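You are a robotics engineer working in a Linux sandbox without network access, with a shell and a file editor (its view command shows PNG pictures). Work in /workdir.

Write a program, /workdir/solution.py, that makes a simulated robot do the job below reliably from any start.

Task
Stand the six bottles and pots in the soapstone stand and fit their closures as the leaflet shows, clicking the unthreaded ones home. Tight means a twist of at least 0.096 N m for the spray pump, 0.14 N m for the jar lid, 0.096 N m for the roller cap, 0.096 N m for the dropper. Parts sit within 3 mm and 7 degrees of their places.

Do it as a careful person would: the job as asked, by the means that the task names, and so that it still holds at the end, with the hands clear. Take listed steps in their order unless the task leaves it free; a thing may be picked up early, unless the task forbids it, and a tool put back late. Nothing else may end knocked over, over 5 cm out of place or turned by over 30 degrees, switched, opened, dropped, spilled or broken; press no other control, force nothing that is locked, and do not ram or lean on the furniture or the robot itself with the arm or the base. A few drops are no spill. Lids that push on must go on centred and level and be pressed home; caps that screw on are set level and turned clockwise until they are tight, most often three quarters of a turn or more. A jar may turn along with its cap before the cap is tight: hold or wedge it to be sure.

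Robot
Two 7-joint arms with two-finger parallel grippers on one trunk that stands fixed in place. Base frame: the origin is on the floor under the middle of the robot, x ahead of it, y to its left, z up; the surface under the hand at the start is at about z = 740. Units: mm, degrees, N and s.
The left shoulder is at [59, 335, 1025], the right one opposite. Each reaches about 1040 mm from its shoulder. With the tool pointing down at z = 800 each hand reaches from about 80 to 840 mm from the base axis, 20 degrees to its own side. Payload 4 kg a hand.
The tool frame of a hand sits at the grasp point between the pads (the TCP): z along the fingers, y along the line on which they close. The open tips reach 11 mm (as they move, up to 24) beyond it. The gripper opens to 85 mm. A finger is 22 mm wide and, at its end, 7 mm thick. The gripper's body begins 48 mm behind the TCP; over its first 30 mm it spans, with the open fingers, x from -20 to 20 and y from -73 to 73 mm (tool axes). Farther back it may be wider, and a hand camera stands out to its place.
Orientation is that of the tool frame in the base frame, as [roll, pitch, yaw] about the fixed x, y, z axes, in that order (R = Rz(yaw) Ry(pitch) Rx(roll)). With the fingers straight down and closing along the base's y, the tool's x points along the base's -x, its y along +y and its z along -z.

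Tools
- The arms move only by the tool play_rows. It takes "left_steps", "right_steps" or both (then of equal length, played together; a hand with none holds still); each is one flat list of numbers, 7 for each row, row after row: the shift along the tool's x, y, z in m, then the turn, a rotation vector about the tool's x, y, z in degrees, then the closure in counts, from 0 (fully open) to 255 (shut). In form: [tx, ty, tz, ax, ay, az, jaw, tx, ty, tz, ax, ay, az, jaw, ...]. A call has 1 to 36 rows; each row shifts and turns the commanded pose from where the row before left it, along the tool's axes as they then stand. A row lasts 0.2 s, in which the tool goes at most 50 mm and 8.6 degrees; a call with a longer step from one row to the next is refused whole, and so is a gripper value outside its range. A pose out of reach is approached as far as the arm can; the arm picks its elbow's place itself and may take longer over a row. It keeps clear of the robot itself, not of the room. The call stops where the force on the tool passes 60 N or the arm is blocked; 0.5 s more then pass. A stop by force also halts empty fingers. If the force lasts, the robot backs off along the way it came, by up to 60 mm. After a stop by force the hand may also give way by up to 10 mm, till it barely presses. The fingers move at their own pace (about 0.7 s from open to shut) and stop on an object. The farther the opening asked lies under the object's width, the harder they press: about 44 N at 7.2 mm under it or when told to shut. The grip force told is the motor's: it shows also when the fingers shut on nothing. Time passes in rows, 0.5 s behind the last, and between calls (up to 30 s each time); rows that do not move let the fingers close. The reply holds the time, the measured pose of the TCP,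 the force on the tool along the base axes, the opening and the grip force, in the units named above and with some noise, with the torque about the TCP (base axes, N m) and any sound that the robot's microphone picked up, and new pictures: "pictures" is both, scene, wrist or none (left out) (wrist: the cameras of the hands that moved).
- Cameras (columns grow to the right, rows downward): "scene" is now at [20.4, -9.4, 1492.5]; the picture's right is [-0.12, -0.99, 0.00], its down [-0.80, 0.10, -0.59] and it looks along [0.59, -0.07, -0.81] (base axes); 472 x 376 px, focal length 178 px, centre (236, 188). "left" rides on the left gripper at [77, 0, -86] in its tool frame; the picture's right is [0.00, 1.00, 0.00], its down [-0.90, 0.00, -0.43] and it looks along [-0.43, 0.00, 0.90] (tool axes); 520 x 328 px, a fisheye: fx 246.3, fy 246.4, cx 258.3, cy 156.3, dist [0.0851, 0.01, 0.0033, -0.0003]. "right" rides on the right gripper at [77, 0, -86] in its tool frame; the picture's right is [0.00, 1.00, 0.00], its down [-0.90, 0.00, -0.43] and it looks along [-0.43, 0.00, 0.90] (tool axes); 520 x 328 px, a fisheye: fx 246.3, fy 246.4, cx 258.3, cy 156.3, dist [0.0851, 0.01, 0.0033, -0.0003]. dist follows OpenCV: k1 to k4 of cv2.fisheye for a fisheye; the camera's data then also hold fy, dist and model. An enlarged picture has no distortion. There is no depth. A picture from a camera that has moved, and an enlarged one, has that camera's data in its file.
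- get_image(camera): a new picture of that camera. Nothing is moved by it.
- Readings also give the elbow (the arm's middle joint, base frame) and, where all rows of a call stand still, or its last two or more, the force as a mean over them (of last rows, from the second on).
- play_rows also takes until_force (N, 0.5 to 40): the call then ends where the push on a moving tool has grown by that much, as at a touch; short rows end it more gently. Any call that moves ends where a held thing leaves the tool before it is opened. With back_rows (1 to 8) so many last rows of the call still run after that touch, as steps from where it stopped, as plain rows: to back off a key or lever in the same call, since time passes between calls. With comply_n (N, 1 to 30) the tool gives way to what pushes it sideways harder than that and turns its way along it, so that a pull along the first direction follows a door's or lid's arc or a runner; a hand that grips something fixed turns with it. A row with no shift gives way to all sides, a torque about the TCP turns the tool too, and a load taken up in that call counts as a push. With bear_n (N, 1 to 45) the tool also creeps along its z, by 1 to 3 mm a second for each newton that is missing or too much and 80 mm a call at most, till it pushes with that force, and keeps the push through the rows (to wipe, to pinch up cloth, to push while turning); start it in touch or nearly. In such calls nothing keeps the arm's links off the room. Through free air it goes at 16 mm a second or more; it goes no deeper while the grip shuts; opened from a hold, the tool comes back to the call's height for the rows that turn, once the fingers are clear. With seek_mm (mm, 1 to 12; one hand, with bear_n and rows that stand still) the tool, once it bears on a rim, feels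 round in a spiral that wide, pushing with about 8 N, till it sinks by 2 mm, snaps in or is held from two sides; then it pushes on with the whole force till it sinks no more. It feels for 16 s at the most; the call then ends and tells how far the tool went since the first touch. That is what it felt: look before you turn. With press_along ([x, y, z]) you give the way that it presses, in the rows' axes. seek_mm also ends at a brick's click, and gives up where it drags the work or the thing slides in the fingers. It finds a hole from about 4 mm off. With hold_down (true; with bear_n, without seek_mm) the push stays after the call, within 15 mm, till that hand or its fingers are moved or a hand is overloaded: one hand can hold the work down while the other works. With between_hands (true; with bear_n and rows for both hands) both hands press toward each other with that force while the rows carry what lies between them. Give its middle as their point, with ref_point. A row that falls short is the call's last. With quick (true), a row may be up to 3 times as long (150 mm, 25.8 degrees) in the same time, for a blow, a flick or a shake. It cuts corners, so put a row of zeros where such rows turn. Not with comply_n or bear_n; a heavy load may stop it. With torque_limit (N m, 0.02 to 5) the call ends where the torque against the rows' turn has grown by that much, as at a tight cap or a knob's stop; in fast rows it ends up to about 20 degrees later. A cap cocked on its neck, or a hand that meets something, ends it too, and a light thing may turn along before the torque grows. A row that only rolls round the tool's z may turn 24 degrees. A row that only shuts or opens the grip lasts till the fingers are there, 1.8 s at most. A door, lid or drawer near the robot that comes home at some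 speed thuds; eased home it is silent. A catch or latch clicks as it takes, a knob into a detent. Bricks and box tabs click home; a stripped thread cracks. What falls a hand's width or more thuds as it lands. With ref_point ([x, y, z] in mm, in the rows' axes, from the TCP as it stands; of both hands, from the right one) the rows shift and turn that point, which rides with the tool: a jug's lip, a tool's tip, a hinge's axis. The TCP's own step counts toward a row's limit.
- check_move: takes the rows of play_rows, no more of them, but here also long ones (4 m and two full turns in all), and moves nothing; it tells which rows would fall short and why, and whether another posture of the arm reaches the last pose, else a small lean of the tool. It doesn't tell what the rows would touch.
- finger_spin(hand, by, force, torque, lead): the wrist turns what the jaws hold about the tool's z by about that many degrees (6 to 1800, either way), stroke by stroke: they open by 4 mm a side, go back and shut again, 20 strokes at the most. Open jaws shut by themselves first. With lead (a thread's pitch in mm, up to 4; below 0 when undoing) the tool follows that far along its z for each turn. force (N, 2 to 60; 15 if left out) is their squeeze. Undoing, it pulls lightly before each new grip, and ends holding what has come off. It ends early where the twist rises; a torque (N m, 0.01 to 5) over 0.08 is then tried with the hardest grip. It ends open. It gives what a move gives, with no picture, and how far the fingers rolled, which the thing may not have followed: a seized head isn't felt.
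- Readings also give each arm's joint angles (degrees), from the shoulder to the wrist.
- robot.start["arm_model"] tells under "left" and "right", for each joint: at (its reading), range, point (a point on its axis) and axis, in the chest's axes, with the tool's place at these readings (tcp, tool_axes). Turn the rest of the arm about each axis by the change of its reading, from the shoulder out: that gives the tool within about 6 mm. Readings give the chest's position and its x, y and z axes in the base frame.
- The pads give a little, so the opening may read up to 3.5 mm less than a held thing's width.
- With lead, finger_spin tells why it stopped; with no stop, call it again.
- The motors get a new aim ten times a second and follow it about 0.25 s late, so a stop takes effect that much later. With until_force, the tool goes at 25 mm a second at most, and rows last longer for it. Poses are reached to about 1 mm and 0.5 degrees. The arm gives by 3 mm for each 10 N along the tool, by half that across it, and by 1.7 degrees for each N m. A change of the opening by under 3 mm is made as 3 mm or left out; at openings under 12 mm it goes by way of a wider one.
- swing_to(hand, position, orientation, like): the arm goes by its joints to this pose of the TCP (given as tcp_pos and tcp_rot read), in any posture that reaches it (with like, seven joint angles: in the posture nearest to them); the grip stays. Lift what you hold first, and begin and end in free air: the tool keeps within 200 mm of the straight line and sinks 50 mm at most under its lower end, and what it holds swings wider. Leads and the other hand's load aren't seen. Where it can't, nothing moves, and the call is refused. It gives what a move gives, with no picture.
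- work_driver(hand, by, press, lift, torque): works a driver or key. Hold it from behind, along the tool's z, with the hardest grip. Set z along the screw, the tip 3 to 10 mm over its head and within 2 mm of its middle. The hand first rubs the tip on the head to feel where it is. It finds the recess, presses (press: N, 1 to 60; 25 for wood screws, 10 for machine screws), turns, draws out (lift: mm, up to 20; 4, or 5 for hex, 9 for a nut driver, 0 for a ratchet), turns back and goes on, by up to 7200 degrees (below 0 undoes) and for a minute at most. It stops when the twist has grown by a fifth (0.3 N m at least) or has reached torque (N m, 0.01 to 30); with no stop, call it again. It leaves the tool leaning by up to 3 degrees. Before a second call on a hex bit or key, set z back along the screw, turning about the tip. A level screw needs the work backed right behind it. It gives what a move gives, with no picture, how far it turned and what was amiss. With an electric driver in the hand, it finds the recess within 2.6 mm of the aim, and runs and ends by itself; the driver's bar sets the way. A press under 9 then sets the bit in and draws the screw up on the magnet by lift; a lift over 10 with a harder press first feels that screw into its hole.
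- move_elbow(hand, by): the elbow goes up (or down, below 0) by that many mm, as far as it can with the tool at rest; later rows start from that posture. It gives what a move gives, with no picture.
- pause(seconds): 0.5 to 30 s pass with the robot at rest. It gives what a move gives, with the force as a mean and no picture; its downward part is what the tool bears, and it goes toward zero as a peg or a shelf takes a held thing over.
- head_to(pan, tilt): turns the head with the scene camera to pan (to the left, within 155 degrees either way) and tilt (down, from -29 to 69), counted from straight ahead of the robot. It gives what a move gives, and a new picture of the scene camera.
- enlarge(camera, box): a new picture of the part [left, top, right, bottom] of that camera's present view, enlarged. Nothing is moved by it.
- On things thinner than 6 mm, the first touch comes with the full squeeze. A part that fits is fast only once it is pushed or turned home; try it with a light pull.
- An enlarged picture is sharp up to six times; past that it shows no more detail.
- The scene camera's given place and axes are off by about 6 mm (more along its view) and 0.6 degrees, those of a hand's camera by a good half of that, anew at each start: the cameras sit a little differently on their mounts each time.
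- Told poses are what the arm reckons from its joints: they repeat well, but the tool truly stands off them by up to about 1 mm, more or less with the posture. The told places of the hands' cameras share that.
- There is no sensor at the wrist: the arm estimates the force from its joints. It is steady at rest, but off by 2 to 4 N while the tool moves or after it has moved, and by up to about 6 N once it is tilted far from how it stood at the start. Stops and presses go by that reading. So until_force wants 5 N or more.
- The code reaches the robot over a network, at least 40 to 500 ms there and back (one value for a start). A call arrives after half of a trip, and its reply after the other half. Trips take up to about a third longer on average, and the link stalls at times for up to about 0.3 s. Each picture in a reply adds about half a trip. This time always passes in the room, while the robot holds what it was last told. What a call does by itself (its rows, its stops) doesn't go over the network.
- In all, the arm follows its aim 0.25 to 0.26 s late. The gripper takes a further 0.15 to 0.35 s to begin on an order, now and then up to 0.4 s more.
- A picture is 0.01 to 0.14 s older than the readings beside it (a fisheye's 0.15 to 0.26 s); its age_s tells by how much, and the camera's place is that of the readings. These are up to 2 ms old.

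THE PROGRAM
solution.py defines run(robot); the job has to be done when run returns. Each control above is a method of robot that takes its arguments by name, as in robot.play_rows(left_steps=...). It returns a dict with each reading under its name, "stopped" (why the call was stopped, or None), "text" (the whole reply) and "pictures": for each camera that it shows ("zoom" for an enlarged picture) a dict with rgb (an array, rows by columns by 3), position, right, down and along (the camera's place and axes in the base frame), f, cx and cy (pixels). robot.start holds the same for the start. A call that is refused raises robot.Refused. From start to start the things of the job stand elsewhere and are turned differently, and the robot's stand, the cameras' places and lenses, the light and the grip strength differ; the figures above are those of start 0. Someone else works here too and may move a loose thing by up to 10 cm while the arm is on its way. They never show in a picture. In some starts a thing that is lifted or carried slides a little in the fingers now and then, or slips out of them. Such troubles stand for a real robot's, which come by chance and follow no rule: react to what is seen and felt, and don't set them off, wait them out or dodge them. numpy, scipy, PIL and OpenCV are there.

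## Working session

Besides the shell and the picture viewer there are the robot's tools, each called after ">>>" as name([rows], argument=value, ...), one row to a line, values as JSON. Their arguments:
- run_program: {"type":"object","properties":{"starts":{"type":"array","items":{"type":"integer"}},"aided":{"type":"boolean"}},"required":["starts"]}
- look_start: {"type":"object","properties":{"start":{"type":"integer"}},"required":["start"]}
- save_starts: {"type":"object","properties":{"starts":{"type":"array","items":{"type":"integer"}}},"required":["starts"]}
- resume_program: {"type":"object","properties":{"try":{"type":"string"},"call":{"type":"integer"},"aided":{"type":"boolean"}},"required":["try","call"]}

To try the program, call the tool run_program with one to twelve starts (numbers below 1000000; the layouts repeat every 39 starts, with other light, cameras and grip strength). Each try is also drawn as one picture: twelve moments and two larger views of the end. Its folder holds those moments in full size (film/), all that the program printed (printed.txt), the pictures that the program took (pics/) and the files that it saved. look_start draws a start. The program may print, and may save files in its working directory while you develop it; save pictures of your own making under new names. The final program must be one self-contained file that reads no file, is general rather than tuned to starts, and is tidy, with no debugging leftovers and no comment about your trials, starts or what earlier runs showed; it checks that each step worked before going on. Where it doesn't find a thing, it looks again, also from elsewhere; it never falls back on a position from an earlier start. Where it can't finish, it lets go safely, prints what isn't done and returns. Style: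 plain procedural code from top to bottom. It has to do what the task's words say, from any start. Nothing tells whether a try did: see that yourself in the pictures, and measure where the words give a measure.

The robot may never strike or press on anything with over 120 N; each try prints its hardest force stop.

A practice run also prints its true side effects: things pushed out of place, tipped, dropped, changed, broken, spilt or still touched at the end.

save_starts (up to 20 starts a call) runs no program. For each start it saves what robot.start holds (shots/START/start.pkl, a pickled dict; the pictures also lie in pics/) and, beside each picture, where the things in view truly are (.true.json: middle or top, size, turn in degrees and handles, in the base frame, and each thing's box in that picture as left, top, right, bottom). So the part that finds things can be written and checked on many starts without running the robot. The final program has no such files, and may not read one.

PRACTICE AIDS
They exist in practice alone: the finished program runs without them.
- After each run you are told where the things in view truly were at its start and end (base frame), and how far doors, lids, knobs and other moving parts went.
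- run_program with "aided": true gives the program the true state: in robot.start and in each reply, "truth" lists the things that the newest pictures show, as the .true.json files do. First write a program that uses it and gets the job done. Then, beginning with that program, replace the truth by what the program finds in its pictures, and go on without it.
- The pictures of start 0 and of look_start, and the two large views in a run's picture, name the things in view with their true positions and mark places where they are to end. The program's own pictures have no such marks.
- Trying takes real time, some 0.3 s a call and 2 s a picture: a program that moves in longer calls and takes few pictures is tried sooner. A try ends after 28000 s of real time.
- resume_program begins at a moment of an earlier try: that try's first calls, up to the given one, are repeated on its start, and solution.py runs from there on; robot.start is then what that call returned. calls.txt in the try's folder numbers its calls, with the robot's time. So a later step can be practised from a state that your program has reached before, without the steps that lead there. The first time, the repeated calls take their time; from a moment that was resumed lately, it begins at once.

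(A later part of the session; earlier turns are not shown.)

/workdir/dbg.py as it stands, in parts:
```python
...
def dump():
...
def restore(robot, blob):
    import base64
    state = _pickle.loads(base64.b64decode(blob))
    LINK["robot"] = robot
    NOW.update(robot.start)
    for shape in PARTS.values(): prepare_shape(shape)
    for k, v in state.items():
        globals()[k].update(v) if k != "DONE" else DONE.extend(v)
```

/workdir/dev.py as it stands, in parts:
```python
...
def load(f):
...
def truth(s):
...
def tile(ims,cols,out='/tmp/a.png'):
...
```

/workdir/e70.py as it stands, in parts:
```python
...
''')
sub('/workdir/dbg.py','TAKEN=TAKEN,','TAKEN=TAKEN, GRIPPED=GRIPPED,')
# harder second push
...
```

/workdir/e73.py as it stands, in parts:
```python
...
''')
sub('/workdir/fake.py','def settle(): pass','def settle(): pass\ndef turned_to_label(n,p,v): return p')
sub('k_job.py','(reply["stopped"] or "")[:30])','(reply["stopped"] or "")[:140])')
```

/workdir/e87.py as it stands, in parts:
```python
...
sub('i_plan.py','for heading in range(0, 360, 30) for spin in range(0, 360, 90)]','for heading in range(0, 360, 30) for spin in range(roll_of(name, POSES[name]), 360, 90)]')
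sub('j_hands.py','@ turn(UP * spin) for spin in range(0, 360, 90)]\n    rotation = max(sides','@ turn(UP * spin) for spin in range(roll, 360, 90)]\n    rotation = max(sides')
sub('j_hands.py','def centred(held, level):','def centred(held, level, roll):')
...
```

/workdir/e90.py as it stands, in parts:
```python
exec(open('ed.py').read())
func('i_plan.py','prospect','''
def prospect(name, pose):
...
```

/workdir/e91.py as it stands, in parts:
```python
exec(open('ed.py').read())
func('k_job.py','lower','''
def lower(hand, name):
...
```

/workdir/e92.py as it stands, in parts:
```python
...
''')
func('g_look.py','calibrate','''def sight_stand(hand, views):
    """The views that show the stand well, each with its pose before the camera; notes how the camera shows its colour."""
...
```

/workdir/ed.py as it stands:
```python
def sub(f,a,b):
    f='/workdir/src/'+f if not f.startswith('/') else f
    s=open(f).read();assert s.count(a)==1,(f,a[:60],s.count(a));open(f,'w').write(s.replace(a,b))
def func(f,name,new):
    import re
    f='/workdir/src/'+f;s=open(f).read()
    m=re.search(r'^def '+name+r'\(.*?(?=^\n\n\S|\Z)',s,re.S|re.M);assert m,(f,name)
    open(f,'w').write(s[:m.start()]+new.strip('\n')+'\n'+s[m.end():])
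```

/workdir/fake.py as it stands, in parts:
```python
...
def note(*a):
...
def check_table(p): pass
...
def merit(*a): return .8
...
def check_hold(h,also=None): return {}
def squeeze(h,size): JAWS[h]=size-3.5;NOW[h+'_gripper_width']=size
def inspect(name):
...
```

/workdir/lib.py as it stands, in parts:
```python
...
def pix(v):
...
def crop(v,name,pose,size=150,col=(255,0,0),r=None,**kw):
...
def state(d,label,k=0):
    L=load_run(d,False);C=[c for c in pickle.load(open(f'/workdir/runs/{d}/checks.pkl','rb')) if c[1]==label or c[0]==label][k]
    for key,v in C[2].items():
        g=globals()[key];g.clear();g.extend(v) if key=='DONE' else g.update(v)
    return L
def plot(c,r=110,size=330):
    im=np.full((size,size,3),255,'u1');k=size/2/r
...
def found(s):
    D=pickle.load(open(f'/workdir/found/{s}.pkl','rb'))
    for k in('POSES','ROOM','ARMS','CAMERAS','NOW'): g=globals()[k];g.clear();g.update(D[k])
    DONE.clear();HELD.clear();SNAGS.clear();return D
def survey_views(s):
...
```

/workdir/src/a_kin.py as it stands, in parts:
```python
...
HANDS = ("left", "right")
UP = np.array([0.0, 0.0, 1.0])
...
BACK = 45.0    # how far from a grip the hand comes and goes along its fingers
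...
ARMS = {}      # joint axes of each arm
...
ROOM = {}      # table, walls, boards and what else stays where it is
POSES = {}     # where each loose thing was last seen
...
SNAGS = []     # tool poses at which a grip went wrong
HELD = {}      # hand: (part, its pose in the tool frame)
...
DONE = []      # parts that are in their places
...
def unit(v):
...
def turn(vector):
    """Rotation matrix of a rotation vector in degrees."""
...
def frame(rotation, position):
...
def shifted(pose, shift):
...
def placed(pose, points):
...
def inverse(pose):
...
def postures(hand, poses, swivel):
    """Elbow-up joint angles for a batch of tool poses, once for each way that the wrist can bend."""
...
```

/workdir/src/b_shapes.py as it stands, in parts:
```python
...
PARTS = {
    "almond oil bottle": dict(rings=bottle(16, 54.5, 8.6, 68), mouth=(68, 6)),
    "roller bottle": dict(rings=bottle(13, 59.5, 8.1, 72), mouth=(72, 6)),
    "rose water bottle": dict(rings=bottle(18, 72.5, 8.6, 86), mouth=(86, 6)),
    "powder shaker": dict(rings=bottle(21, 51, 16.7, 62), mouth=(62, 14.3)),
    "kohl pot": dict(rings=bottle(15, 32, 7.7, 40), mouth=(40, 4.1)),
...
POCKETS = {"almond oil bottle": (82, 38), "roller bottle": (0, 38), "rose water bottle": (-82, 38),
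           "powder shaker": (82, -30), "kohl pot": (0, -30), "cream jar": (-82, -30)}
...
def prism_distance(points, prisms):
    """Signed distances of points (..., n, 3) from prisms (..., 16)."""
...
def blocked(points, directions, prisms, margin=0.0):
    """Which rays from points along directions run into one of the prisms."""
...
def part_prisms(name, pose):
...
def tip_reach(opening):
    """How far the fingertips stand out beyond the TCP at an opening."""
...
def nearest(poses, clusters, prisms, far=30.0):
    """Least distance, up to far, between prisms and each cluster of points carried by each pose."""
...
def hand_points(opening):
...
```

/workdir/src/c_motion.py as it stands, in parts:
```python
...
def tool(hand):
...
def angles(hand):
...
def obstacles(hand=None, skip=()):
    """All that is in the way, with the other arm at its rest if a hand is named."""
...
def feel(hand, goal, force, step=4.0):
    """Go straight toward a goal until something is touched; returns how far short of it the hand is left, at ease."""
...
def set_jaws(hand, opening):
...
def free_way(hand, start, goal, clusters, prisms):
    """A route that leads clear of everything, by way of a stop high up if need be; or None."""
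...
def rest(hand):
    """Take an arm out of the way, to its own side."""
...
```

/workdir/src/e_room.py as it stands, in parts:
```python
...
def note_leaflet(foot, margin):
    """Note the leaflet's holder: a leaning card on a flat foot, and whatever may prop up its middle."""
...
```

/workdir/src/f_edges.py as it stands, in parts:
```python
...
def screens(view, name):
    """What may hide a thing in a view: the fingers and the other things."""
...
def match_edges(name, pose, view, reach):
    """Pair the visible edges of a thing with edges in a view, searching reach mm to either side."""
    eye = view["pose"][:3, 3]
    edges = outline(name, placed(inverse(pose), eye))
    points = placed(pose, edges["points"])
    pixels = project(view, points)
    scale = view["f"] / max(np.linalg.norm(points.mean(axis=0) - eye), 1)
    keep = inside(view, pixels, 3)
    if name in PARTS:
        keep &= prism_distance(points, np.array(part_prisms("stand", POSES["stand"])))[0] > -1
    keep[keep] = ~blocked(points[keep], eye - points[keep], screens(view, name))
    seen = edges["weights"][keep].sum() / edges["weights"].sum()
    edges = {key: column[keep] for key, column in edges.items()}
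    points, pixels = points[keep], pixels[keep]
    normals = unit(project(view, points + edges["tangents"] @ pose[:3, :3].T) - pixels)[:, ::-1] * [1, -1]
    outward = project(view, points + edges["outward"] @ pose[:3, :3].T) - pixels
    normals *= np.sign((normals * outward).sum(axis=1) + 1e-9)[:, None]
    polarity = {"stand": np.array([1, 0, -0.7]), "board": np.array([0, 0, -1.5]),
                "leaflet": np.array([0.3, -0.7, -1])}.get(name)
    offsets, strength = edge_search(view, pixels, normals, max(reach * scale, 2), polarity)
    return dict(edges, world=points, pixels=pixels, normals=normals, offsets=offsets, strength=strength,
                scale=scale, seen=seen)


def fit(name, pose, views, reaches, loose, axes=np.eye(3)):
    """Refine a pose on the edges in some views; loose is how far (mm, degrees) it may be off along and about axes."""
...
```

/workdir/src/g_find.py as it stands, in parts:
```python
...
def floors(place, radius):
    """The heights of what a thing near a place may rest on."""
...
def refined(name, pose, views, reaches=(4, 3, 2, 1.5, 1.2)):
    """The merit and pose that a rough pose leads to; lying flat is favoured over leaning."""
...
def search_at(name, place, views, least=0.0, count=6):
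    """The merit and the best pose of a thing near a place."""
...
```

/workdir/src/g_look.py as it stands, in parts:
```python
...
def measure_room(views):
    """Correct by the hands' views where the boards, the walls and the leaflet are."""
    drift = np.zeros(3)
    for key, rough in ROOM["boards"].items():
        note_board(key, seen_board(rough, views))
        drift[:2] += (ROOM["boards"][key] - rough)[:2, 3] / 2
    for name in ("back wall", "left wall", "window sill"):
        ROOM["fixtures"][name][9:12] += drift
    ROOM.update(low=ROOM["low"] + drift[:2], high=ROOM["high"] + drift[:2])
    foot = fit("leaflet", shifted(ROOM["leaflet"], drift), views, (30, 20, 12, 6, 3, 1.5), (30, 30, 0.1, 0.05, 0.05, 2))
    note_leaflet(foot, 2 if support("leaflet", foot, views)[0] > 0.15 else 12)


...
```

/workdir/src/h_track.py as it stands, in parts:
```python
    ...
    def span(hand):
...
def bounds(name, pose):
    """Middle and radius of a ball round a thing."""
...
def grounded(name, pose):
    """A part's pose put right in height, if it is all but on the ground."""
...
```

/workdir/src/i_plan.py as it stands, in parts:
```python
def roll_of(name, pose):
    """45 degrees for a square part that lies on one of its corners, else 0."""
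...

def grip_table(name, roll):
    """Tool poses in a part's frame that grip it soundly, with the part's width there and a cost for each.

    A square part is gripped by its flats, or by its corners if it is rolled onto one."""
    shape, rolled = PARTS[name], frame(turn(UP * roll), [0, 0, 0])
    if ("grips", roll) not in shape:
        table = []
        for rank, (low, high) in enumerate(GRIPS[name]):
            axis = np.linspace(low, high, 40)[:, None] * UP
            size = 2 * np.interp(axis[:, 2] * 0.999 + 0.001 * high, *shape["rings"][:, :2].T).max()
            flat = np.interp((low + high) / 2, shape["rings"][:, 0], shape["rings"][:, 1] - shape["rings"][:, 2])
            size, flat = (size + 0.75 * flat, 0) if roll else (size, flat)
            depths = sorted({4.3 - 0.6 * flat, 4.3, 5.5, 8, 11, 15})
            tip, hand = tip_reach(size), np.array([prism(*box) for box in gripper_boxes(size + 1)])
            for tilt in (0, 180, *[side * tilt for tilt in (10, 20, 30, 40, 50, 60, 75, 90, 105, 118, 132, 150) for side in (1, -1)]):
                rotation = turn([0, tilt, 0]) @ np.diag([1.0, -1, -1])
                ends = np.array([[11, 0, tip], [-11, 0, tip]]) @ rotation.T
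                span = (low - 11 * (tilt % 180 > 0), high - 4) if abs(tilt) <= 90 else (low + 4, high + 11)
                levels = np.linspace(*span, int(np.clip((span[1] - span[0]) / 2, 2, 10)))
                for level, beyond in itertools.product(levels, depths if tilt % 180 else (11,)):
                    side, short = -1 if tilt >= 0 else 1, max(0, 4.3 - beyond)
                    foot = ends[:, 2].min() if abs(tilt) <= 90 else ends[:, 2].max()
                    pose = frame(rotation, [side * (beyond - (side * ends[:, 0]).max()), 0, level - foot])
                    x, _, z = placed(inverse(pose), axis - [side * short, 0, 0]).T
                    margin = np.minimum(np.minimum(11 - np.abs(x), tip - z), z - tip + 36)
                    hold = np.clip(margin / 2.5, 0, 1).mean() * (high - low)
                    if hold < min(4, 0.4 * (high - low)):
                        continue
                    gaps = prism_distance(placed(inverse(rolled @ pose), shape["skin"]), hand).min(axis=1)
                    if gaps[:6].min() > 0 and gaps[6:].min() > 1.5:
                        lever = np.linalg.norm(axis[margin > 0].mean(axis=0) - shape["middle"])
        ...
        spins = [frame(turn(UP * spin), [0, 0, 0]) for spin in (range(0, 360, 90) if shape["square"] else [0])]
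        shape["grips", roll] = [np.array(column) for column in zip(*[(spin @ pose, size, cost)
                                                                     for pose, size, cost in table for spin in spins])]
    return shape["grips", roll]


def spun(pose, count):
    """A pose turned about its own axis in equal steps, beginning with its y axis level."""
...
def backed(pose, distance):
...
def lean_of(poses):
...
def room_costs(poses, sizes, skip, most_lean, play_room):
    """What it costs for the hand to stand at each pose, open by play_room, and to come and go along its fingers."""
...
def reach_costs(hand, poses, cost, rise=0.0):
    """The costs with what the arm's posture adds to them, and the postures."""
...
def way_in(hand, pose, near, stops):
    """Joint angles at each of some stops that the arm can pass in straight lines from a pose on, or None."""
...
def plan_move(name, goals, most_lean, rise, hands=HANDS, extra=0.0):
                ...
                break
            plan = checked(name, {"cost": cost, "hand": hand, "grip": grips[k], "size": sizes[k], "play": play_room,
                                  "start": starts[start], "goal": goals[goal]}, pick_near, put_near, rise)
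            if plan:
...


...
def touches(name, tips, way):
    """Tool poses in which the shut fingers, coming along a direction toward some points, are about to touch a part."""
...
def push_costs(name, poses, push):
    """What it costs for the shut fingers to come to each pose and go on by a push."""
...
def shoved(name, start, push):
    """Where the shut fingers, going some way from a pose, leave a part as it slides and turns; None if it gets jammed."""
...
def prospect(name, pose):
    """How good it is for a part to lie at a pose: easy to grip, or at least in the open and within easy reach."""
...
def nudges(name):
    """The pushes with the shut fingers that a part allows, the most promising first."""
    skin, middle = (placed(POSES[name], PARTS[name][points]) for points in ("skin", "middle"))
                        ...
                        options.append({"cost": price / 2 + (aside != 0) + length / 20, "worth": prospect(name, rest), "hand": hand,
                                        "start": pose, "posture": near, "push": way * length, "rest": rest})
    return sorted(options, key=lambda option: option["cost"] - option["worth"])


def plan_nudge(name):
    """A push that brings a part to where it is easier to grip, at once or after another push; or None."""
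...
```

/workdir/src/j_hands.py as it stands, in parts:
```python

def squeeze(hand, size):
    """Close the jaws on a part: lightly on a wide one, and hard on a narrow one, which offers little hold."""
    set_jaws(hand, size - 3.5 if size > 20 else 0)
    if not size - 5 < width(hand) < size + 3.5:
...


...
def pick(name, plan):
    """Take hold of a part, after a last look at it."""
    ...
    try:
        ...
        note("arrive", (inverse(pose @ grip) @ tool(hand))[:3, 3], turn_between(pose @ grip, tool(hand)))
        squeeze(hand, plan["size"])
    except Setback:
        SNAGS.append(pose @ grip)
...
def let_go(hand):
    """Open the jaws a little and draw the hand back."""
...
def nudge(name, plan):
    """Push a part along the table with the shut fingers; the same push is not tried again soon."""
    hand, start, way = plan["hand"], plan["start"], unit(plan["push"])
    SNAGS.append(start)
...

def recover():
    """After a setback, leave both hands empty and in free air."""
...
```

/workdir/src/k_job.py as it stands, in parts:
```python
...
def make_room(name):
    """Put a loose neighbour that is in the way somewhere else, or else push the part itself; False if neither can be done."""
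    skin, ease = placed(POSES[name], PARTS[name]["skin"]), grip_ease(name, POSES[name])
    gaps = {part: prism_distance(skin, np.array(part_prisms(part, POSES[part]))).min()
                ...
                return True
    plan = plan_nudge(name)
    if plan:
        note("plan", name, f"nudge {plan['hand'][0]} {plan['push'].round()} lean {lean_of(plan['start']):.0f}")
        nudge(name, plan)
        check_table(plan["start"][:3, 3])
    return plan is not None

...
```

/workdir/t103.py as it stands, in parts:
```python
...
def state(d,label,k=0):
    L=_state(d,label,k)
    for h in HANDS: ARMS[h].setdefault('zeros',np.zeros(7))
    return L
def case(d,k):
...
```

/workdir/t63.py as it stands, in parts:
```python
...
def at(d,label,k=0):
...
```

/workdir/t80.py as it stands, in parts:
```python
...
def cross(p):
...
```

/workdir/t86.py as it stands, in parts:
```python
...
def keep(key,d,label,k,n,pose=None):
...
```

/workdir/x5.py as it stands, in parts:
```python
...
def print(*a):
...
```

View /tmp/a.png

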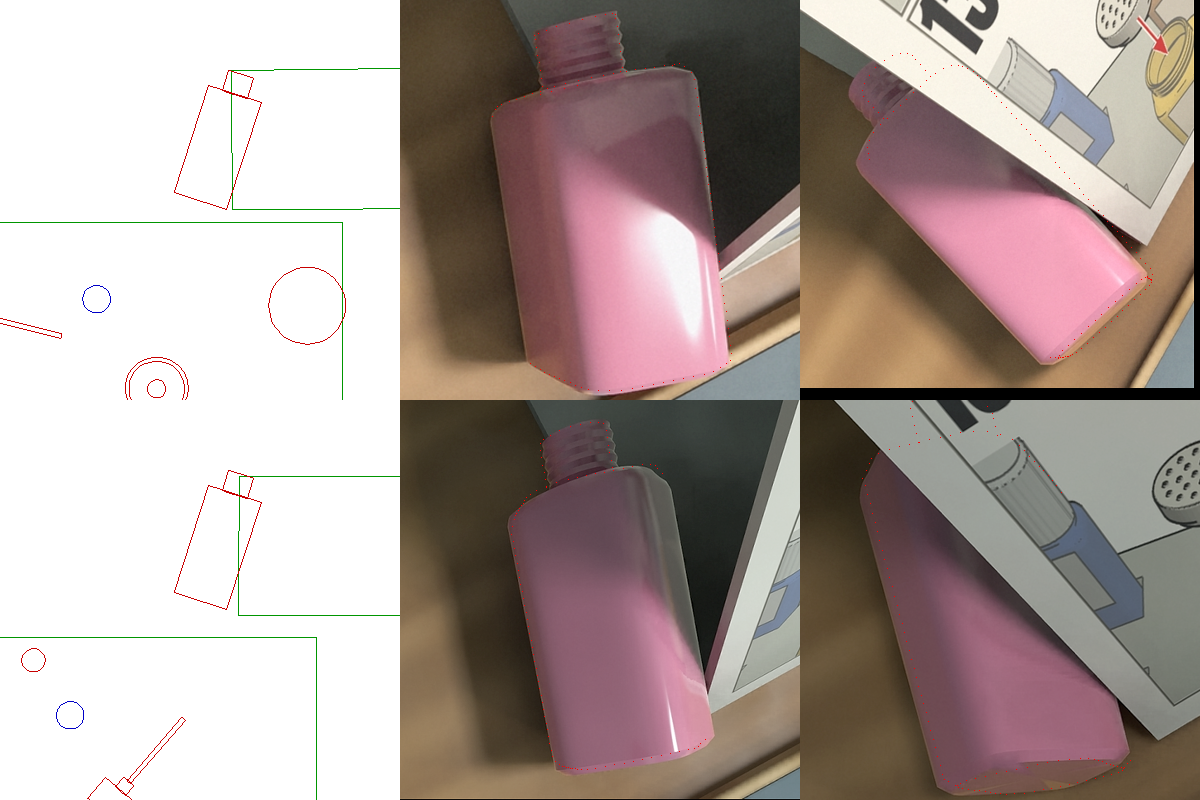

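```bash
cd /workdir; cat > t104.py <<'E'
exec(open('t103.py').read())
d,k=(('027_start79',195),('027_start116',100))[int(sys.argv[1])]
V=case(d,k);name=n;p=POSES[n]
print(ROOM['leaflet'][:3,3],ROOM['leaflet'][:3,0],ROOM['fixtures']['leaflet'][9:].round(1), ROOM['high'],ROOM['low'])
skin, middle = (placed(POSES[name], PARTS[name][points]) for points in ("skin", "middle"))
bottom, top = np.percentile(skin[:, 2], (0, 100))
tips = np.array([[*middle[:2], level + 2.5] for level in floors(middle, 60) if bottom - 3 < level < top - 6]).reshape(-1, 3)
print(tips)
for heading in (54,72,90,108):
    way=turn(UP*heading)[:,0]
    right, left = np.percentile((skin - middle) @ np.cross(UP, way), (0, 100))
    for aside in (left-3,left+1):
        poses = touches(name, tips + aside * np.cross(UP, way), way)
        if not len(poses): print(heading,aside,'no touch');continue
        cost=push_costs(name,poses,way*45);r=reach_costs('left',poses,cost)[0]
        print(heading,round(aside),len(poses),np.isfinite(cost).sum(),np.isfinite(r).sum(),end=' ')
        if np.isfinite(r).any():
            q=poses[r.argmin()];rest=shoved(name,q,way*49);print(round(r.min(),1),lean_of(q).round(),(q[:3,3]+q[:3,2]*tip_reach(0)).round(),None if rest is None else (rest[:3,3].round(),rest[:3,2],round(prospect(name,rest),1)))
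        else: print()
E
python3 t104.py 0 > /tmp/o0.txt 2>&1 & python3 t104.py 1; wait; cat /tmp/o0.txt
```

```text
[835.04 -62.52 740.01] [ 1. -0. -0.] [872.  -62.6 875.3  10.  212.  170.    0. ] [1014.61  522.62] [ 222.61 -777.38]
[[872.44 162.8  752.6 ]
 [872.44 162.8  747.55]
 [872.44 162.8  742.5 ]]
54 38 310 14 11 7.0 18.0 [816. 150. 757.] (array([847., 176., 758.]), array([ 0.92, -0.38,  0.  ]), np.float64(-10.0))
54 42 310 13 11 6.4 18.0 [816. 156. 755.] (array([849., 181., 758.]), array([ 0.86, -0.51,  0.  ]), np.float64(-9.8))
72 35 300 0 0 
72 39 304 2 2 8.8 47.0 [825. 143. 757.] (array([842., 176., 758.]), array([ 0.93, -0.36,  0.  ]), np.float64(-10.1))
90 38 282 0 0 
90 42 284 2 2 9.8 47.0 [831. 142. 758.] (array([841., 179., 758.]), array([ 0.93, -0.38,  0.  ]), np.float64(-9.8))
108 37 272 0 0 
108 41 278 0 0 
[781.42 -92.71 740.08] [ 1.    0.01 -0.  ] [818.3 -92.4 875.4  10.  212.  170.    0. ] [970.97 473.7 ] [ 174.97 -822.3 ]
[[813.68 128.59 752.59]
 [813.68 128.59 747.55]
 [813.68 128.59 742.5 ]]
54 38 310 10 10 6.0 18.0 [757. 115. 756.] (array([787., 142., 758.]), array([ 0.93, -0.37,  0.  ]), np.float64(-8.1))
54 42 310 13 12 6.0 18.0 [757. 122. 756.] (array([788., 146., 758.]), array([ 0.89, -0.46,  0.  ]), np.float64(-8.0))
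72 35 300 0 0 
72 39 304 8 8 7.2 33.0 [767. 110. 758.] None
90 38 282 0 0 
90 42 284 2 2 7.4 33.0 [772. 107. 757.] (array([786., 143., 758.]), array([ 0.94, -0.35,  0.  ]), np.float64(-8.0))
108 37 272 0 0 
108 41 278 0 0 
```

```bash
cd /workdir; cat > e100.py <<'E'
exec(open('ed.py').read())
sub('f_edges.py','''    keep[keep] = ~blocked(points[keep], eye - points[keep], screens(view, name))
''','''    keep[keep] = ~blocked(points[keep], eye - points[keep], screens(view, name))
''')
sub('f_edges.py','''        keep &= prism_distance(points, np.array(part_prisms("stand", POSES["stand"])))[0] > -1
''','''        keep &= prism_distance(points, np.array(part_prisms("stand", POSES["stand"])))[0] > -1
        keep &= ~blocked(points, eye - points, ROOM["fixtures"]["leaflet"][None], -1.5)
''')
E
python3 e100.py; cat > t105.py <<'E'
exec(open('t103.py').read())
d,k=(('027_start79',195),('027_start116',100))[int(sys.argv[1])]
V=case(d,k);name=n;p=POSES[n];print(p.round(2),merit(n,p,V),roll_of(n,p))
T=truth((1,38)[int(sys.argv[1])]);print(T.get(n))
for spin in (0,15,30,45,60,75):
    q=p@frame(turn(UP*spin),[0,0,0]);q=fit(n,q,V,(4,3,2,1.5,1.2),(8,8,4,12,12,12));print(spin,round(merit(n,q,V),2),q[:3,3],q[2,:3])
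Image.fromarray(np.hstack([crop(v,n,p,400) for v in V])).save(f'/tmp/a{sys.argv[1]}.png')
E
python3 t105.py 0 > /tmp/o0.txt 2>&1 & python3 t105.py 1; wait; cat /tmp/o0.txt; python3 -c "
from PIL import Image;import numpy as np
Image.fromarray(np.vstack([np.array(Image.open(f'/tmp/a{k}.png')) for k in (0,1)])).save('/tmp/a.png')"
```

```text
[[  0.     0.31   0.95 836.56]
 [ -0.     0.95  -0.31 174.46]
 [ -1.     0.     0.   758.  ]
 [  0.     0.     0.     1.  ]] 0.8 0
{'name': 'rose water bottle', 'centre': [878.0, 160.0, 761.0], 'size': [36.0, 36.0, 86.0], 'yaw': 73.0, 'tilt': 91, 'foot_top_z': [736.0, 787.0], 'box': [238, 260, 257, 289]}
0 0.8 [836.56 174.46 758.  ] [-1.  0.  0.]
15 0.8 [836.56 174.46 758.  ] [-0.97  0.26  0.  ]
30 0.8 [836.56 174.46 758.  ] [-0.87  0.5   0.  ]
45 0.8 [836.56 174.46 758.  ] [-0.71  0.71  0.  ]
60 0.8 [836.56 174.46 758.  ] [-0.5   0.87  0.  ]
75 0.8 [836.56 174.46 758.  ] [-0.26  0.97  0.  ]
[[  0.     0.31   0.95 777.81]
 [ -0.     0.95  -0.31 140.24]
 [ -1.     0.     0.   758.  ]
 [  0.     0.     0.     1.  ]] 0.8 0
{'name': 'rose water bottle', 'centre': [819.0, 130.0, 760.0], 'size': [36.0, 36.0, 86.0], 'yaw': 72.0, 'tilt': 88, 'foot_top_z': [739.0, 781.0], 'box': [201, 228, 224, 264]}
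0 0.8 [777.81 140.24 758.  ] [-1.  0.  0.]
15 0.8 [777.81 140.24 758.  ] [-0.97  0.26  0.  ]
30 0.8 [777.81 140.24 758.  ] [-0.87  0.5   0.  ]
45 0.8 [777.81 140.24 758.  ] [-0.71  0.71  0.  ]
60 0.8 [777.81 140.24 758.  ] [-0.5   0.87  0.  ]
75 0.8 [777.81 140.24 758.  ] [-0.26  0.97  0.  ]
```

View /tmp/a.png

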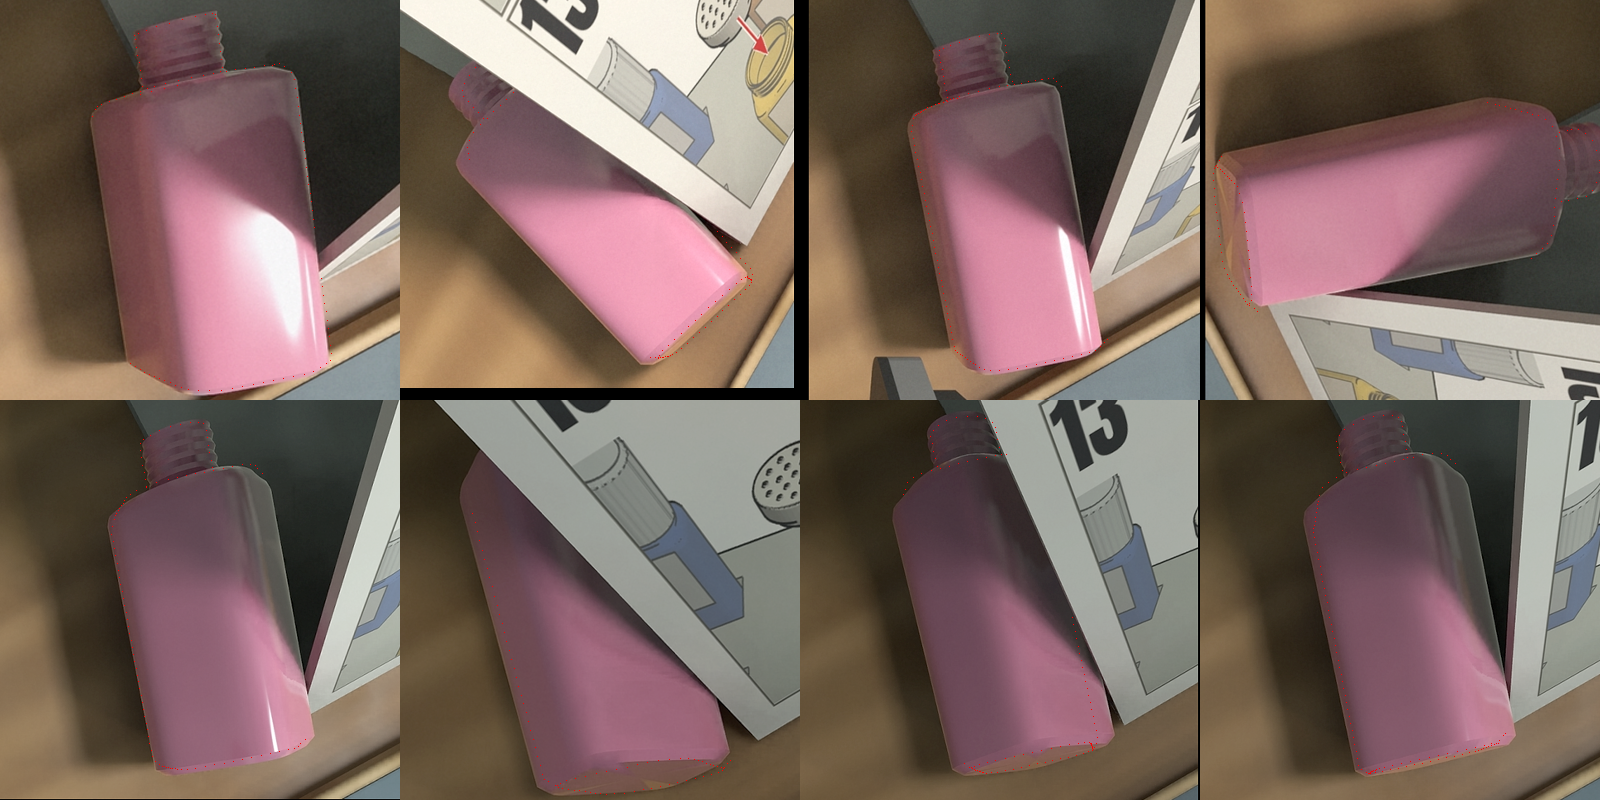

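```bash
cd /workdir; cat > e101.py <<'E'
exec(open('ed.py').read())
sub('/workdir/lib.py',"g.extend(v) if key=='DONE' else g.update(v)\n    return L","g.extend(v) if key=='DONE' else g.update(v)\n    for h in HANDS: ARMS[h].setdefault('zeros',np.zeros(7))\n    return L")
sub('/workdir/lib.py',"    DONE.clear();HELD.clear();SNAGS.clear();return D","    for h in HANDS: ARMS[h].setdefault('zeros',np.zeros(7))\n    DONE.clear();HELD.clear();SNAGS.clear();return D")
sub('/workdir/dbg.py','''else DONE.extend(v)
''','''else DONE.extend(v)
    for h in HANDS: ARMS[h].setdefault("zeros", np.zeros(7))
''')
E
python3 e101.py; cat > t105.py <<'E'
exec(open('lib.py').read());n='rose water bottle'
d,k=(('027_start79',195),('027_start116',100))[int(sys.argv[1])]
L=state(d,'begin '+n);V=[pix(v) for v in L['views'][k-4:k]];POSES.update(V[0]['poses'])
F=[refined(n,POSES[n],V),search_at(n,placed(POSES[n],PARTS[n]['middle']),V,count=8)]
for s,q in F: print(round(s,2),q[:3,3],q[2,:3],bounds(n,q)[0])
p=grounded(n,max(F,key=lambda p:p[0])[1]);print(roll_of(n,p));pickle.dump(p,open(f'/tmp/rose{sys.argv[1]}.pkl','wb'))
for spin in (0,15,30,45,60,75):
    q=p@frame(turn(UP*spin),[0,0,0]);q=fit(n,q,V,(4,3,2,1.5,1.2),(8,8,4,12,12,12));print(spin,round(merit(n,q,V),2),q[:3,3],q[2,:3])
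Image.fromarray(np.hstack([crop(v,n,p,400) for v in V])).save(f'/tmp/a{sys.argv[1]}.png')
E
python3 t105.py 0 > /tmp/o0.txt 2>&1 & python3 t105.py 1; wait; cat /tmp/o0.txt; python3 -c "
from PIL import Image;import numpy as np
Image.fromarray(np.vstack([np.array(Image.open(f'/tmp/a{k}.png')) for k in (0,1)])).save('/tmp/a.png')"
```

```text
0.51 [835.56 174.44 763.39] [-0.61  0.79 -0.02] [876.57 161.54 762.7 ]
0.51 [835.56 174.43 763.38] [-0.61  0.79 -0.02] [876.57 161.53 762.69]
45
0 0.51 [835.56 174.44 763.38] [-0.61  0.79 -0.02]
15 0.51 [835.57 174.46 763.34] [-0.6   0.8  -0.02]
30 0.13 [835.78 175.02 762.65] [ 0.18  0.98 -0.01]
45 0.16 [835.84 175.19 762.87] [ 0.19  0.98 -0.01]
60 0.51 [835.55 174.4  763.4 ] [ 0.79  0.62 -0.02]
75 0.51 [835.55 174.42 763.4 ] [ 0.79  0.61 -0.02]
-0.16 [778.09 141.35 766.91] [-0.92  0.34  0.18] [817.99 127.41 774.79]
0.49 [778.46 141.71 759.22] [-1.   -0.03  0.04] [819.45 128.83 760.91]
0
0 0.49 [778.46 141.72 759.22] [-1.   -0.03  0.04]
15 0.25 [778.72 143.39 760.31] [-0.96  0.26  0.04]
30 0.16 [778.09 140.75 759.32] [-0.94  0.35  0.04]
45 0.2 [777.87 139.71 759.1 ] [-0.62  0.78  0.04]
60 0.22 [777.95 139.96 758.82] [-0.57  0.82  0.05]
75 0.34 [778.93 143.33 759.24] [-0.21  0.98  0.04]
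```

```bash
cd /workdir; cat > e102.py <<'E'
exec(open('ed.py').read())
sub('i_plan.py','''def grip_table(name, roll):
    """Tool poses in a part's frame that grip it soundly, with the part's width there and a cost for each.
''','''def grip_table(name, roll, pinching=False):
    """Tool poses in a part's frame that grip it soundly, or also just pinch an end, with its width there and a cost for each.
''')
sub('i_plan.py','if ("grips", roll) not in shape:','if (roll, pinching) not in shape:')
sub('i_plan.py','''                levels = np.linspace(*span, int(np.clip((span[1] - span[0]) / 2, 2, 10)))
''','''                levels = [*np.linspace(*span, int(np.clip((span[1] - span[0]) / 2, 2, 10)))]
                levels += [span[1] - more if abs(tilt) <= 90 else span[0] + more for more in (1.5, 3, 5) if pinching]
''')
sub('i_plan.py','if hold < min(4, 0.4 * (high - low)):','if hold < min(2 if pinching else 4, 0.4 * (high - low)):')
sub('i_plan.py','''        shape["grips", roll] = [np.array(column) for column in zip(*[(spin @ pose, size, cost)
                                                                     for pose, size, cost in table for spin in spins])]
    return shape["grips", roll]''','''        table = [(spin @ pose, size, cost) for pose, size, cost in table for spin in spins]
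        shape[roll, pinching] = [np.array(column) for column in zip(*table)]
    return shape[roll, pinching]''')
func('i_plan.py','grip_ease','''
def grips_at(name, pose, skip, most_lean, play_room, pinching=False):
    """The tool poses that grip a part at a pose, its widths there, and for each hand the costs and postures."""
    grips, sizes, grip_cost = grip_table(name, roll_of(name, pose), pinching)
    starts = pose[None] if PARTS[name]["square"] else spun(pose, 12)
    picks, sizes = (starts[:, None] @ grips).reshape(-1, 4, 4), np.tile(sizes, len(starts))
    cost = room_costs(picks, sizes, [name, *skip], most_lean, play_room) + np.tile(grip_cost, len(starts))
    return picks, sizes, {hand: reach_costs(hand, picks, cost) for hand in HANDS}


def grip_ease(name, pose, skip=(), most_lean=50, play_room=13):
    """From 0 up: how many and how good the grips are that a part at a pose allows."""
    reaches = grips_at(name, pose, skip, most_lean, play_room)[2]
    return np.exp(-np.minimum(*(cost for cost, _ in reaches.values())) / 4).sum()
''')
sub('i_plan.py','''                                        "start": pose, "posture": near, "push": way * length, "rest": rest})
    return sorted(options, key=lambda option: option["cost"] - option["worth"])
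''','''                                        "pose": pose, "posture": near, "push": way * length, "rest": rest, "size": 0, "play": 0})
    return options


def drags(name):
    """The moves along the table that a part allows when it is pinched by whatever of it can be reached."""
    picks, sizes, reaches = grips_at(name, POSES[name], (), 65, 7, True)
    choices = sorted([(cost[k], hand, k, joints[k]) for hand, (cost, joints) in reaches.items()
                      for k in np.nonzero(np.isfinite(cost))[0]], key=lambda choice: choice[0])[:8]
    skin, others = placed(POSES[name], PARTS[name]["skin"]) + 1.5 * UP, obstacles(skip=[name])
    least = np.minimum(prism_distance(skin, others).min(axis=1), 1.5) - 0.7
    options = []
    for heading, length in itertools.product(range(0, 360, 18), (30, 60)) if choices else ():
        steps = np.linspace(0.1, 1, 10)[:, None] * turn(UP * heading)[:, 0] * length
        if all((prism_distance(skin + step, others).min(axis=1) > least).all() for step in steps):
            for price, hand, k, near in choices:
                if nearest(np.array([shifted(picks[k], step) for step in steps]), hand_points(sizes[k] + 7), others).min() > 1.2:
                    rest = shifted(POSES[name], steps[-1])
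                    options.append({"cost": price / 4 + length / 30, "worth": prospect(name, rest), "hand": hand, "pose": picks[k],
                                    "posture": near, "push": steps[-1], "rest": rest, "size": sizes[k], "play": 7,
                                    "start": POSES[name], "grip": inverse(POSES[name]) @ picks[k], "firm": True})
                    break
    return options


def shifts(name):
    """All pushes and drags that a part allows, the most promising first."""
    return sorted(nudges(name) + drags(name), key=lambda option: option["cost"] - option["worth"])
''')
sub('i_plan.py','"""The pushes with the shut fingers that a part allows, the most promising first."""','"""The pushes with the shut fingers that a part allows."""')
func('i_plan.py','plan_nudge','''
def plan_shift(name):
    """A push or drag that brings a part to where it is easier to grip, at once or after another one; or None."""
    here, plans = POSES[name], []
    for plan in shifts(name)[:40]:
        hand, pose, end = plan["hand"], plan["pose"], shifted(plan["pose"], plan["push"])
        if any(np.linalg.norm(placed(plan["rest"] - chosen["rest"], PARTS[name]["skin"]), axis=1).max() < 15 for chosen in plans):
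            continue
        stops = way_in(hand, pose, plan["posture"], [end, backed(end, BACK), end, pose, backed(pose, BACK)])
        if stops and free_way(hand, (tool(hand), angles(hand)), stops[-1], hand_points(plan["size"] + plan["play"]), obstacles(hand)):
            plans.append(dict(plan, posture=stops[-1][1]))
            if plan["worth"] > 3 or len(plans) == 4:
                break
    for plan in plans if len(plans) > 1 else ():
        POSES[name] = plan["rest"]
        plan["worth"] = max([plan["worth"]] + [then["worth"] - then["cost"] - 2 for then in shifts(name)[:1]])
        POSES[name] = here
    return min(plans, key=lambda plan: plan["cost"] - plan["worth"], default=None)
''')
sub('k_job.py','''    plan = plan_nudge(name)
    if plan:
        note("plan", name, f"nudge {plan['hand'][0]} {plan['push'].round()} lean {lean_of(plan['start']):.0f}")
        nudge(name, plan)
        check_table(plan["start"][:3, 3])
''','''    plan = plan_shift(name)
    if plan:
        note("plan", name, f"nudge {plan['hand'][0]} {plan['push'].round()} lean {lean_of(plan['pose']):.0f} size {plan['size']:.0f}")
        (drag if plan["size"] else nudge)(name, plan)
        check_table(plan["pose"][:3, 3])
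''')
sub('k_job.py','or else push the part itself','or else shift the part itself')
sub('j_hands.py','hand, start, way = plan["hand"], plan["start"], unit(plan["push"])','hand, start, way = plan["hand"], plan["pose"], unit(plan["push"])')
sub('j_hands.py','''def recover():''','''def drag(name, plan):
    """Pinch a part and draw it along the table."""
    pick(name, plan)
    feel(plan["hand"], shifted(tool(plan["hand"]), plan["push"] + 0.5 * UP), 10, 4)
    let_go(plan["hand"])


def recover():''')
sub('j_hands.py','''def squeeze(hand, size):
    """Close the jaws on a part: lightly on a wide one, and hard on a narrow one, which offers little hold."""
    set_jaws(hand, size - 3.5 if size > 20 else 0)''','''def squeeze(hand, size, firm=False):
    """Close the jaws on a part: lightly on a wide one unless told to be firm, and hard on a narrow one."""
    set_jaws(hand, 0 if firm or size <= 20 else size - 3.5)''')
sub('j_hands.py','''        squeeze(hand, plan["size"])
    except''','''        squeeze(hand, plan["size"], plan["firm"])
    except''')
sub('i_plan.py','''"start": starts[start], "goal": goals[goal]}, pick_near''','''"firm": name in POCKETS and grip_cost[k] > 2, "start": starts[start], "goal": goals[goal]},
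                           pick_near''')
sub('/workdir/fake.py','def squeeze(h,size):','def squeeze(h,size,firm=False):')
E
python3 e102.py; cat > t106.py <<'E'
exec(open('t63.py').read());n='rose water bottle'
d=('027_start79','027_start116')[int(sys.argv[1])];k=(195,100)[int(sys.argv[1])]
L=state(d,'begin '+n);at(d,'begin '+n);POSES.update(L['views'][k-4]['poses']);p=POSES[n]=pickle.load(open(f'/tmp/rose{sys.argv[1]}.pkl','rb'))
picks,sizes,R=grips_at(n,p,(),65,7,True);c=R['left'][0]
print([(int(lean_of(picks[i])),(placed(inverse(p),picks[i,:3,3]+picks[i,:3,2]*tip_reach(sizes[i]))).round().tolist(),round(float(c[i]),1)) for i in np.nonzero(np.isfinite(c))[0]][:14])
t=time.time();N=shifts(n);print(time.time()-t)
for o in N[:8]: print(o['push'].round(),o['size'],'lean',round(lean_of(o['pose'])),'cost %.1f worth %.1f'%(o['cost'],o['worth']),o['rest'][:3,3].round(),o['rest'][:3,2].round(2))
E
python3 t106.py 0 > /tmp/o0.txt 2>&1 & python3 t106.py 1; wait; cat /tmp/o0.txt
```

```text
[(28, [4.0, -4.0, -2.0], 9.9), (28, [4.0, -4.0, -2.0], 8.6)]
29.565186977386475
[ 0. 60.  0.] 43.019999999999996 lean 28 cost 4.5 worth 8.5 [836. 234. 762.] [ 0.95 -0.3  -0.02]
[ 0. 30.  0.] 43.019999999999996 lean 28 cost 3.1 worth 6.5 [836. 204. 762.] [ 0.95 -0.3  -0.02]
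[19. 57.  0.] 43.019999999999996 lean 28 cost 4.5 worth 6.7 [854. 231. 762.] [ 0.95 -0.3  -0.02]
[ 9. 29.  0.] 43.019999999999996 lean 28 cost 3.1 worth 4.3 [845. 203. 762.] [ 0.95 -0.3  -0.02]
[20.  0.  0.] 0 lean 18 cost 3.9 worth -9.8 [852. 174. 762.] [ 0.96 -0.29 -0.02]
[20.  0.  0.] 0 lean 18 cost 4.6 worth -9.5 [851. 181. 762.] [ 0.9  -0.43 -0.02]
[16. 12.  0.] 0 lean 18 cost 5.0 worth -9.7 [840. 182. 762.] [ 0.9  -0.44 -0.02]
[26. 36.  0.] 0 lean 18 cost 6.7 worth -9.6 [846. 183. 762.] [ 0.89 -0.46 -0.02]
[(17, [3.0, -0.0, -2.0], 10.7)]
33.02465510368347
[ 0. 60.  0.] 36.0 lean 17 cost 4.7 worth 12.1 [778. 202. 759.] [ 0.95 -0.3   0.04]
[19. 57.  0.] 36.0 lean 17 cost 4.7 worth 11.4 [797. 199. 759.] [ 0.95 -0.3   0.04]
[-9. 29.  0.] 36.0 lean 17 cost 3.7 worth 8.0 [769. 170. 759.] [ 0.95 -0.3   0.04]
[ 0. 30.  0.] 36.0 lean 17 cost 3.7 worth 7.6 [778. 172. 759.] [ 0.95 -0.3   0.04]
[ 9. 29.  0.] 36.0 lean 17 cost 3.7 worth 6.2 [788. 170. 759.] [ 0.95 -0.3   0.04]
[43. 14.  0.] 0 lean 18 cost 6.1 worth 3.0 [810. 158. 759.] [ 0.57 -0.82  0.04]
[36. 26.  0.] 0 lean 18 cost 6.3 worth 0.7 [800. 157. 759.] [ 0.69 -0.72  0.04]
[12. 16.  0.] 0 lean 18 cost 5.0 worth -7.4 [790. 152. 759.] [ 0.88 -0.48  0.04]
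```

```bash
cd /workdir; cat > e103.py <<'E'
exec(open('ed.py').read())
sub('i_plan.py','grips_at(name, POSES[name], (), 65, 7, True)','grips_at(name, POSES[name], (), 65, 5, True)')
sub('i_plan.py','"size": sizes[k], "play": 7,','"size": sizes[k], "play": 5,')
sub('i_plan.py','hand_points(sizes[k] + 7), others).min() > 1.2','hand_points(sizes[k] + 5), others).min() > 1')
sub('i_plan.py','for more in (1.5, 3, 5) if pinching','for more in (1, 2, 3.5, 5) if pinching')
sub('g_look.py','note_leaflet(foot, 2 if','note_leaflet(foot, 1.2 if')
E
python3 e103.py; cat > t107.py <<'E'
exec(open('t63.py').read());n='rose water bottle'
d=('027_start79','027_start116')[int(sys.argv[1])];k=(195,100)[int(sys.argv[1])]
L=state(d,'begin '+n);at(d,'begin '+n);POSES.update(L['views'][k-4]['poses']);p=POSES[n]=pickle.load(open(f'/tmp/rose{sys.argv[1]}.pkl','rb'))
note_leaflet(ROOM['leaflet'],1.2)
for dx,dy in ((0,0),(1.5,0),(0,-1.5),(1.5,-1.5),(3,-1.5),(-1,1)):
  q=shifted(p,[dx,dy,0]);picks,sizes,R=grips_at(n,q,(),65,5,True);c=R['left'][0]
  print(dx,dy,[(int(lean_of(picks[i])),(placed(inverse(q),picks[i,:3,3]+picks[i,:3,2]*tip_reach(sizes[i]))).round().astype(int).tolist(),round(float(c[i]),1)) for i in np.argsort(c)[:6] if np.isfinite(c[i])],np.isfinite(c).sum())
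E
python3 t107.py 0 > /tmp/o0.txt 2>&1 & python3 t107.py 1; wait; cat /tmp/o0.txt
```

```text
0 0 [(28, [4, -4, -2], 8.2), (28, [4, -4, -3], 8.4), (28, [4, -4, -2], 9.5), (28, [4, -4, -3], 9.7)] 4
1.5 0 [(28, [4, -4, -3], 8.6), (28, [4, -4, -4], 9.1), (28, [4, -4, -3], 9.9), (28, [4, -4, -4], 10.4)] 4
0 -1.5 [(28, [4, -4, -2], 8.2), (28, [4, -4, -3], 8.4), (28, [4, -4, -2], 9.5), (28, [4, -4, -3], 9.7)] 4
1.5 -1.5 [(28, [4, -4, -4], 9.1), (28, [4, -4, -4], 10.4)] 2
3 -1.5 [] 0
-1 1 [(28, [4, -4, 0], 7.5), (28, [4, -4, -2], 8.0), (28, [4, -4, 0], 8.8), (28, [4, -4, -2], 9.3), (15, [2, -2, -1], 11.4), (41, [3, -3, 1], 11.9)] 7
0 0 [(17, [3, 0, -1], 10.5)] 1
1.5 0 [] 0
0 -1.5 [(17, [3, 0, -1], 10.5)] 1
1.5 -1.5 [] 0
3 -1.5 [] 0
-1 1 [(17, [3, 0, 0], 9.9), (17, [3, 0, -1], 10.0)] 2
```

```bash
cd /workdir; cat > t108.py <<'E'
exec(open('t63.py').read());n='rose water bottle'
d=('027_start79','027_start116')[int(sys.argv[1])];k=(195,100)[int(sys.argv[1])]
L=state(d,'begin '+n);at(d,'begin '+n);POSES.update(L['views'][k-4]['poses']);p=POSES[n]=pickle.load(open(f'/tmp/rose{sys.argv[1]}.pkl','rb'))
note_leaflet(ROOM['leaflet'],1.2)
grips,sizes,gc=grip_table(n,roll_of(n,p),True);picks=p@grips
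tipz=placed(np.eye(4),grips[:,:3,3]+grips[:,:3,2]*tip_reach(sizes[0]))
sel=[i for i in range(len(picks)) if lean_of(picks[i])<66 and abs(picks[i,2,1])<.72 and tipz[i,2]<6 and picks[i,0,2]>0]
names={**{k:[v] for k,v in ROOM['fixtures'].items()},**{k:part_prisms(k,v) for k,v in POSES.items() if k!=n}}
for i in sel:
    G={k:nearest(picks[i][None],hand_points(sizes[i]+5),np.array(v))[0] for k,v in names.items()}
    bad={k:(round(float(g.min()),1),int(g.argmin())) for k,g in G.items() if g.min()<2.5}
    if min([b[0] for b in bad.values()]+[9])>-1: print(int(lean_of(picks[i])),tipz[i].round(),round(gc[i],1),bad, np.isfinite(reach_costs('left',picks[i][None],np.zeros(1))[0][0]))
E
python3 t108.py 0 > /tmp/o0.txt 2>&1 & python3 t108.py 1; wait; echo; cat /tmp/o0.txt
```

```text
15 [ 4. -4. -5.] 5.4 {0: (0.9, 1)} True
15 [ 4. -4. -4.] 5.0 {0: (0.8, 1)} True
15 [ 6. -6. -4.] 5.3 {'leaflet': (2.4, 1), 0: (-0.1, 1)} True
15 [ 9. -9. -4.] 5.9 {'leaflet': (1.6, 1), 0: (0.0, 1)} True
15 [ 4. -4. -3.] 4.7 {'leaflet': (2.0, 1), 0: (1.1, 1)} True
15 [ 6. -6. -3.] 4.7 {'leaflet': (1.4, 1), 0: (0.9, 1)} True
15 [ 9. -9. -3.] 5.3 {'leaflet': (0.7, 1), 0: (1.0, 1)} True
15 [ 2. -2. -1.] 5.8 {'leaflet': (0.9, 1)} True
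15 [ 4. -4. -1.] 4.2 {'leaflet': (0.6, 1), 0: (2.4, 1)} True
15 [ 6. -6. -1.] 3.8 {'leaflet': (0.0, 1), 0: (2.3, 1)} True
15 [ 9. -9. -1.] 4.5 {'leaflet': (-0.5, 1), 0: (1.2, 1)} True
15 [ 2. -2.  0.] 5.4 {'leaflet': (-0.3, 1)} True
15 [ 4. -4.  0.] 3.7 {'leaflet': (-0.7, 1)} True
28 [ 4. -4. -4.] 5.6 {0: (0.5, 1)} True
28 [ 4. -4. -3.] 5.3 {0: (1.5, 1)} True
28 [ 4. -4. -2.] 4.8 {'leaflet': (2.4, 1), 0: (2.4, 1)} True
28 [ 7. -7. -2.] 5.5 {'leaflet': (1.7, 1), 0: (0.5, 1)} True
28 [ 4. -4. -0.] 4.2 {'leaflet': (0.9, 1)} True
28 [ 7. -7. -0.] 4.6 {'leaflet': (0.3, 1), 0: (0.6, 1)} True
28 [ 2. -2.  1.] 5.8 {'leaflet': (0.1, 1)} True
28 [ 4. -4.  1.] 3.6 {'leaflet': (-0.2, 1)} True
28 [ 4. -4. -4.] 5.6 {0: (0.5, 0)} True
28 [ 4. -4. -3.] 5.3 {0: (1.5, 0)} True
28 [ 4. -4. -2.] 4.8 {'leaflet': (2.4, 0), 0: (2.4, 0)} True
28 [ 7. -7. -2.] 5.5 {'leaflet': (1.7, 0), 0: (0.5, 0)} True
28 [ 4. -4. -0.] 4.2 {'leaflet': (0.9, 0)} True
28 [ 7. -7. -0.] 4.6 {'leaflet': (0.3, 0), 0: (0.6, 0)} True
28 [ 2. -2.  1.] 5.8 {'leaflet': (0.1, 0)} True
28 [ 4. -4.  1.] 3.6 {'leaflet': (-0.2, 0)} True
41 [ 5. -5. -0.] 4.6 {0: (0.3, 1), 'spray pump': (-0.9, 17)} True
41 [ 3. -3.  1.] 5.9 {'leaflet': (2.0, 1)} True
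41 [ 5. -5.  1.] 3.8 {'leaflet': (1.1, 1), 0: (1.8, 1), 'spray pump': (0.5, 17)} True
41 [ 3. -3.  3.] 5.2 {'leaflet': (0.6, 1)} True
41 [ 5. -5.  3.] 3.1 {'leaflet': (-0.1, 1), 'spray pump': (1.1, 17)} True
41 [ 5. -5. -2.] 5.5 {0: (-0.6, 0)} True
41 [ 5. -5. -1.] 5.1 {0: (-0.6, 0)} True
41 [ 5. -5. -0.] 4.6 {0: (0.3, 0)} True
41 [ 3. -3.  1.] 5.9 {'leaflet': (2.0, 0)} True
41 [ 5. -5.  1.] 3.8 {'leaflet': (1.1, 0), 0: (1.8, 0)} True
41 [ 3. -3.  3.] 5.2 {'leaflet': (0.6, 0)} True
41 [ 5. -5.  3.] 3.1 {'leaflet': (-0.1, 0)} True

17 [ 5. -0. -5.] 5.4 {1: (1.3, 1)} True
17 [-4.  0.  3.] 8.6 {'leaflet': (-0.3, 1)} True
17 [ 5. -0. -4.] 5.0 {1: (1.3, 1)} True
17 [ 5. -0. -3.] 4.7 {1: (1.4, 1)} True
17 [ 3. -0. -1.] 5.8 {'leaflet': (2.2, 1)} True
17 [ 5. -0. -1.] 4.2 {'leaflet': (1.6, 1), 1: (1.4, 1)} True
17 [ 3. -0.  0.] 5.4 {'leaflet': (0.8, 1)} True
17 [ 5. -0.  0.] 3.7 {'leaflet': (0.4, 1), 1: (1.5, 1)} True
30 [ 3. -0.  1.] 5.8 {'leaflet': (1.4, 1), 1: (1.5, 1)} True
30 [3. 0. 1.] 5.8 {'leaflet': (1.4, 0), 1: (1.5, 0)} True
```

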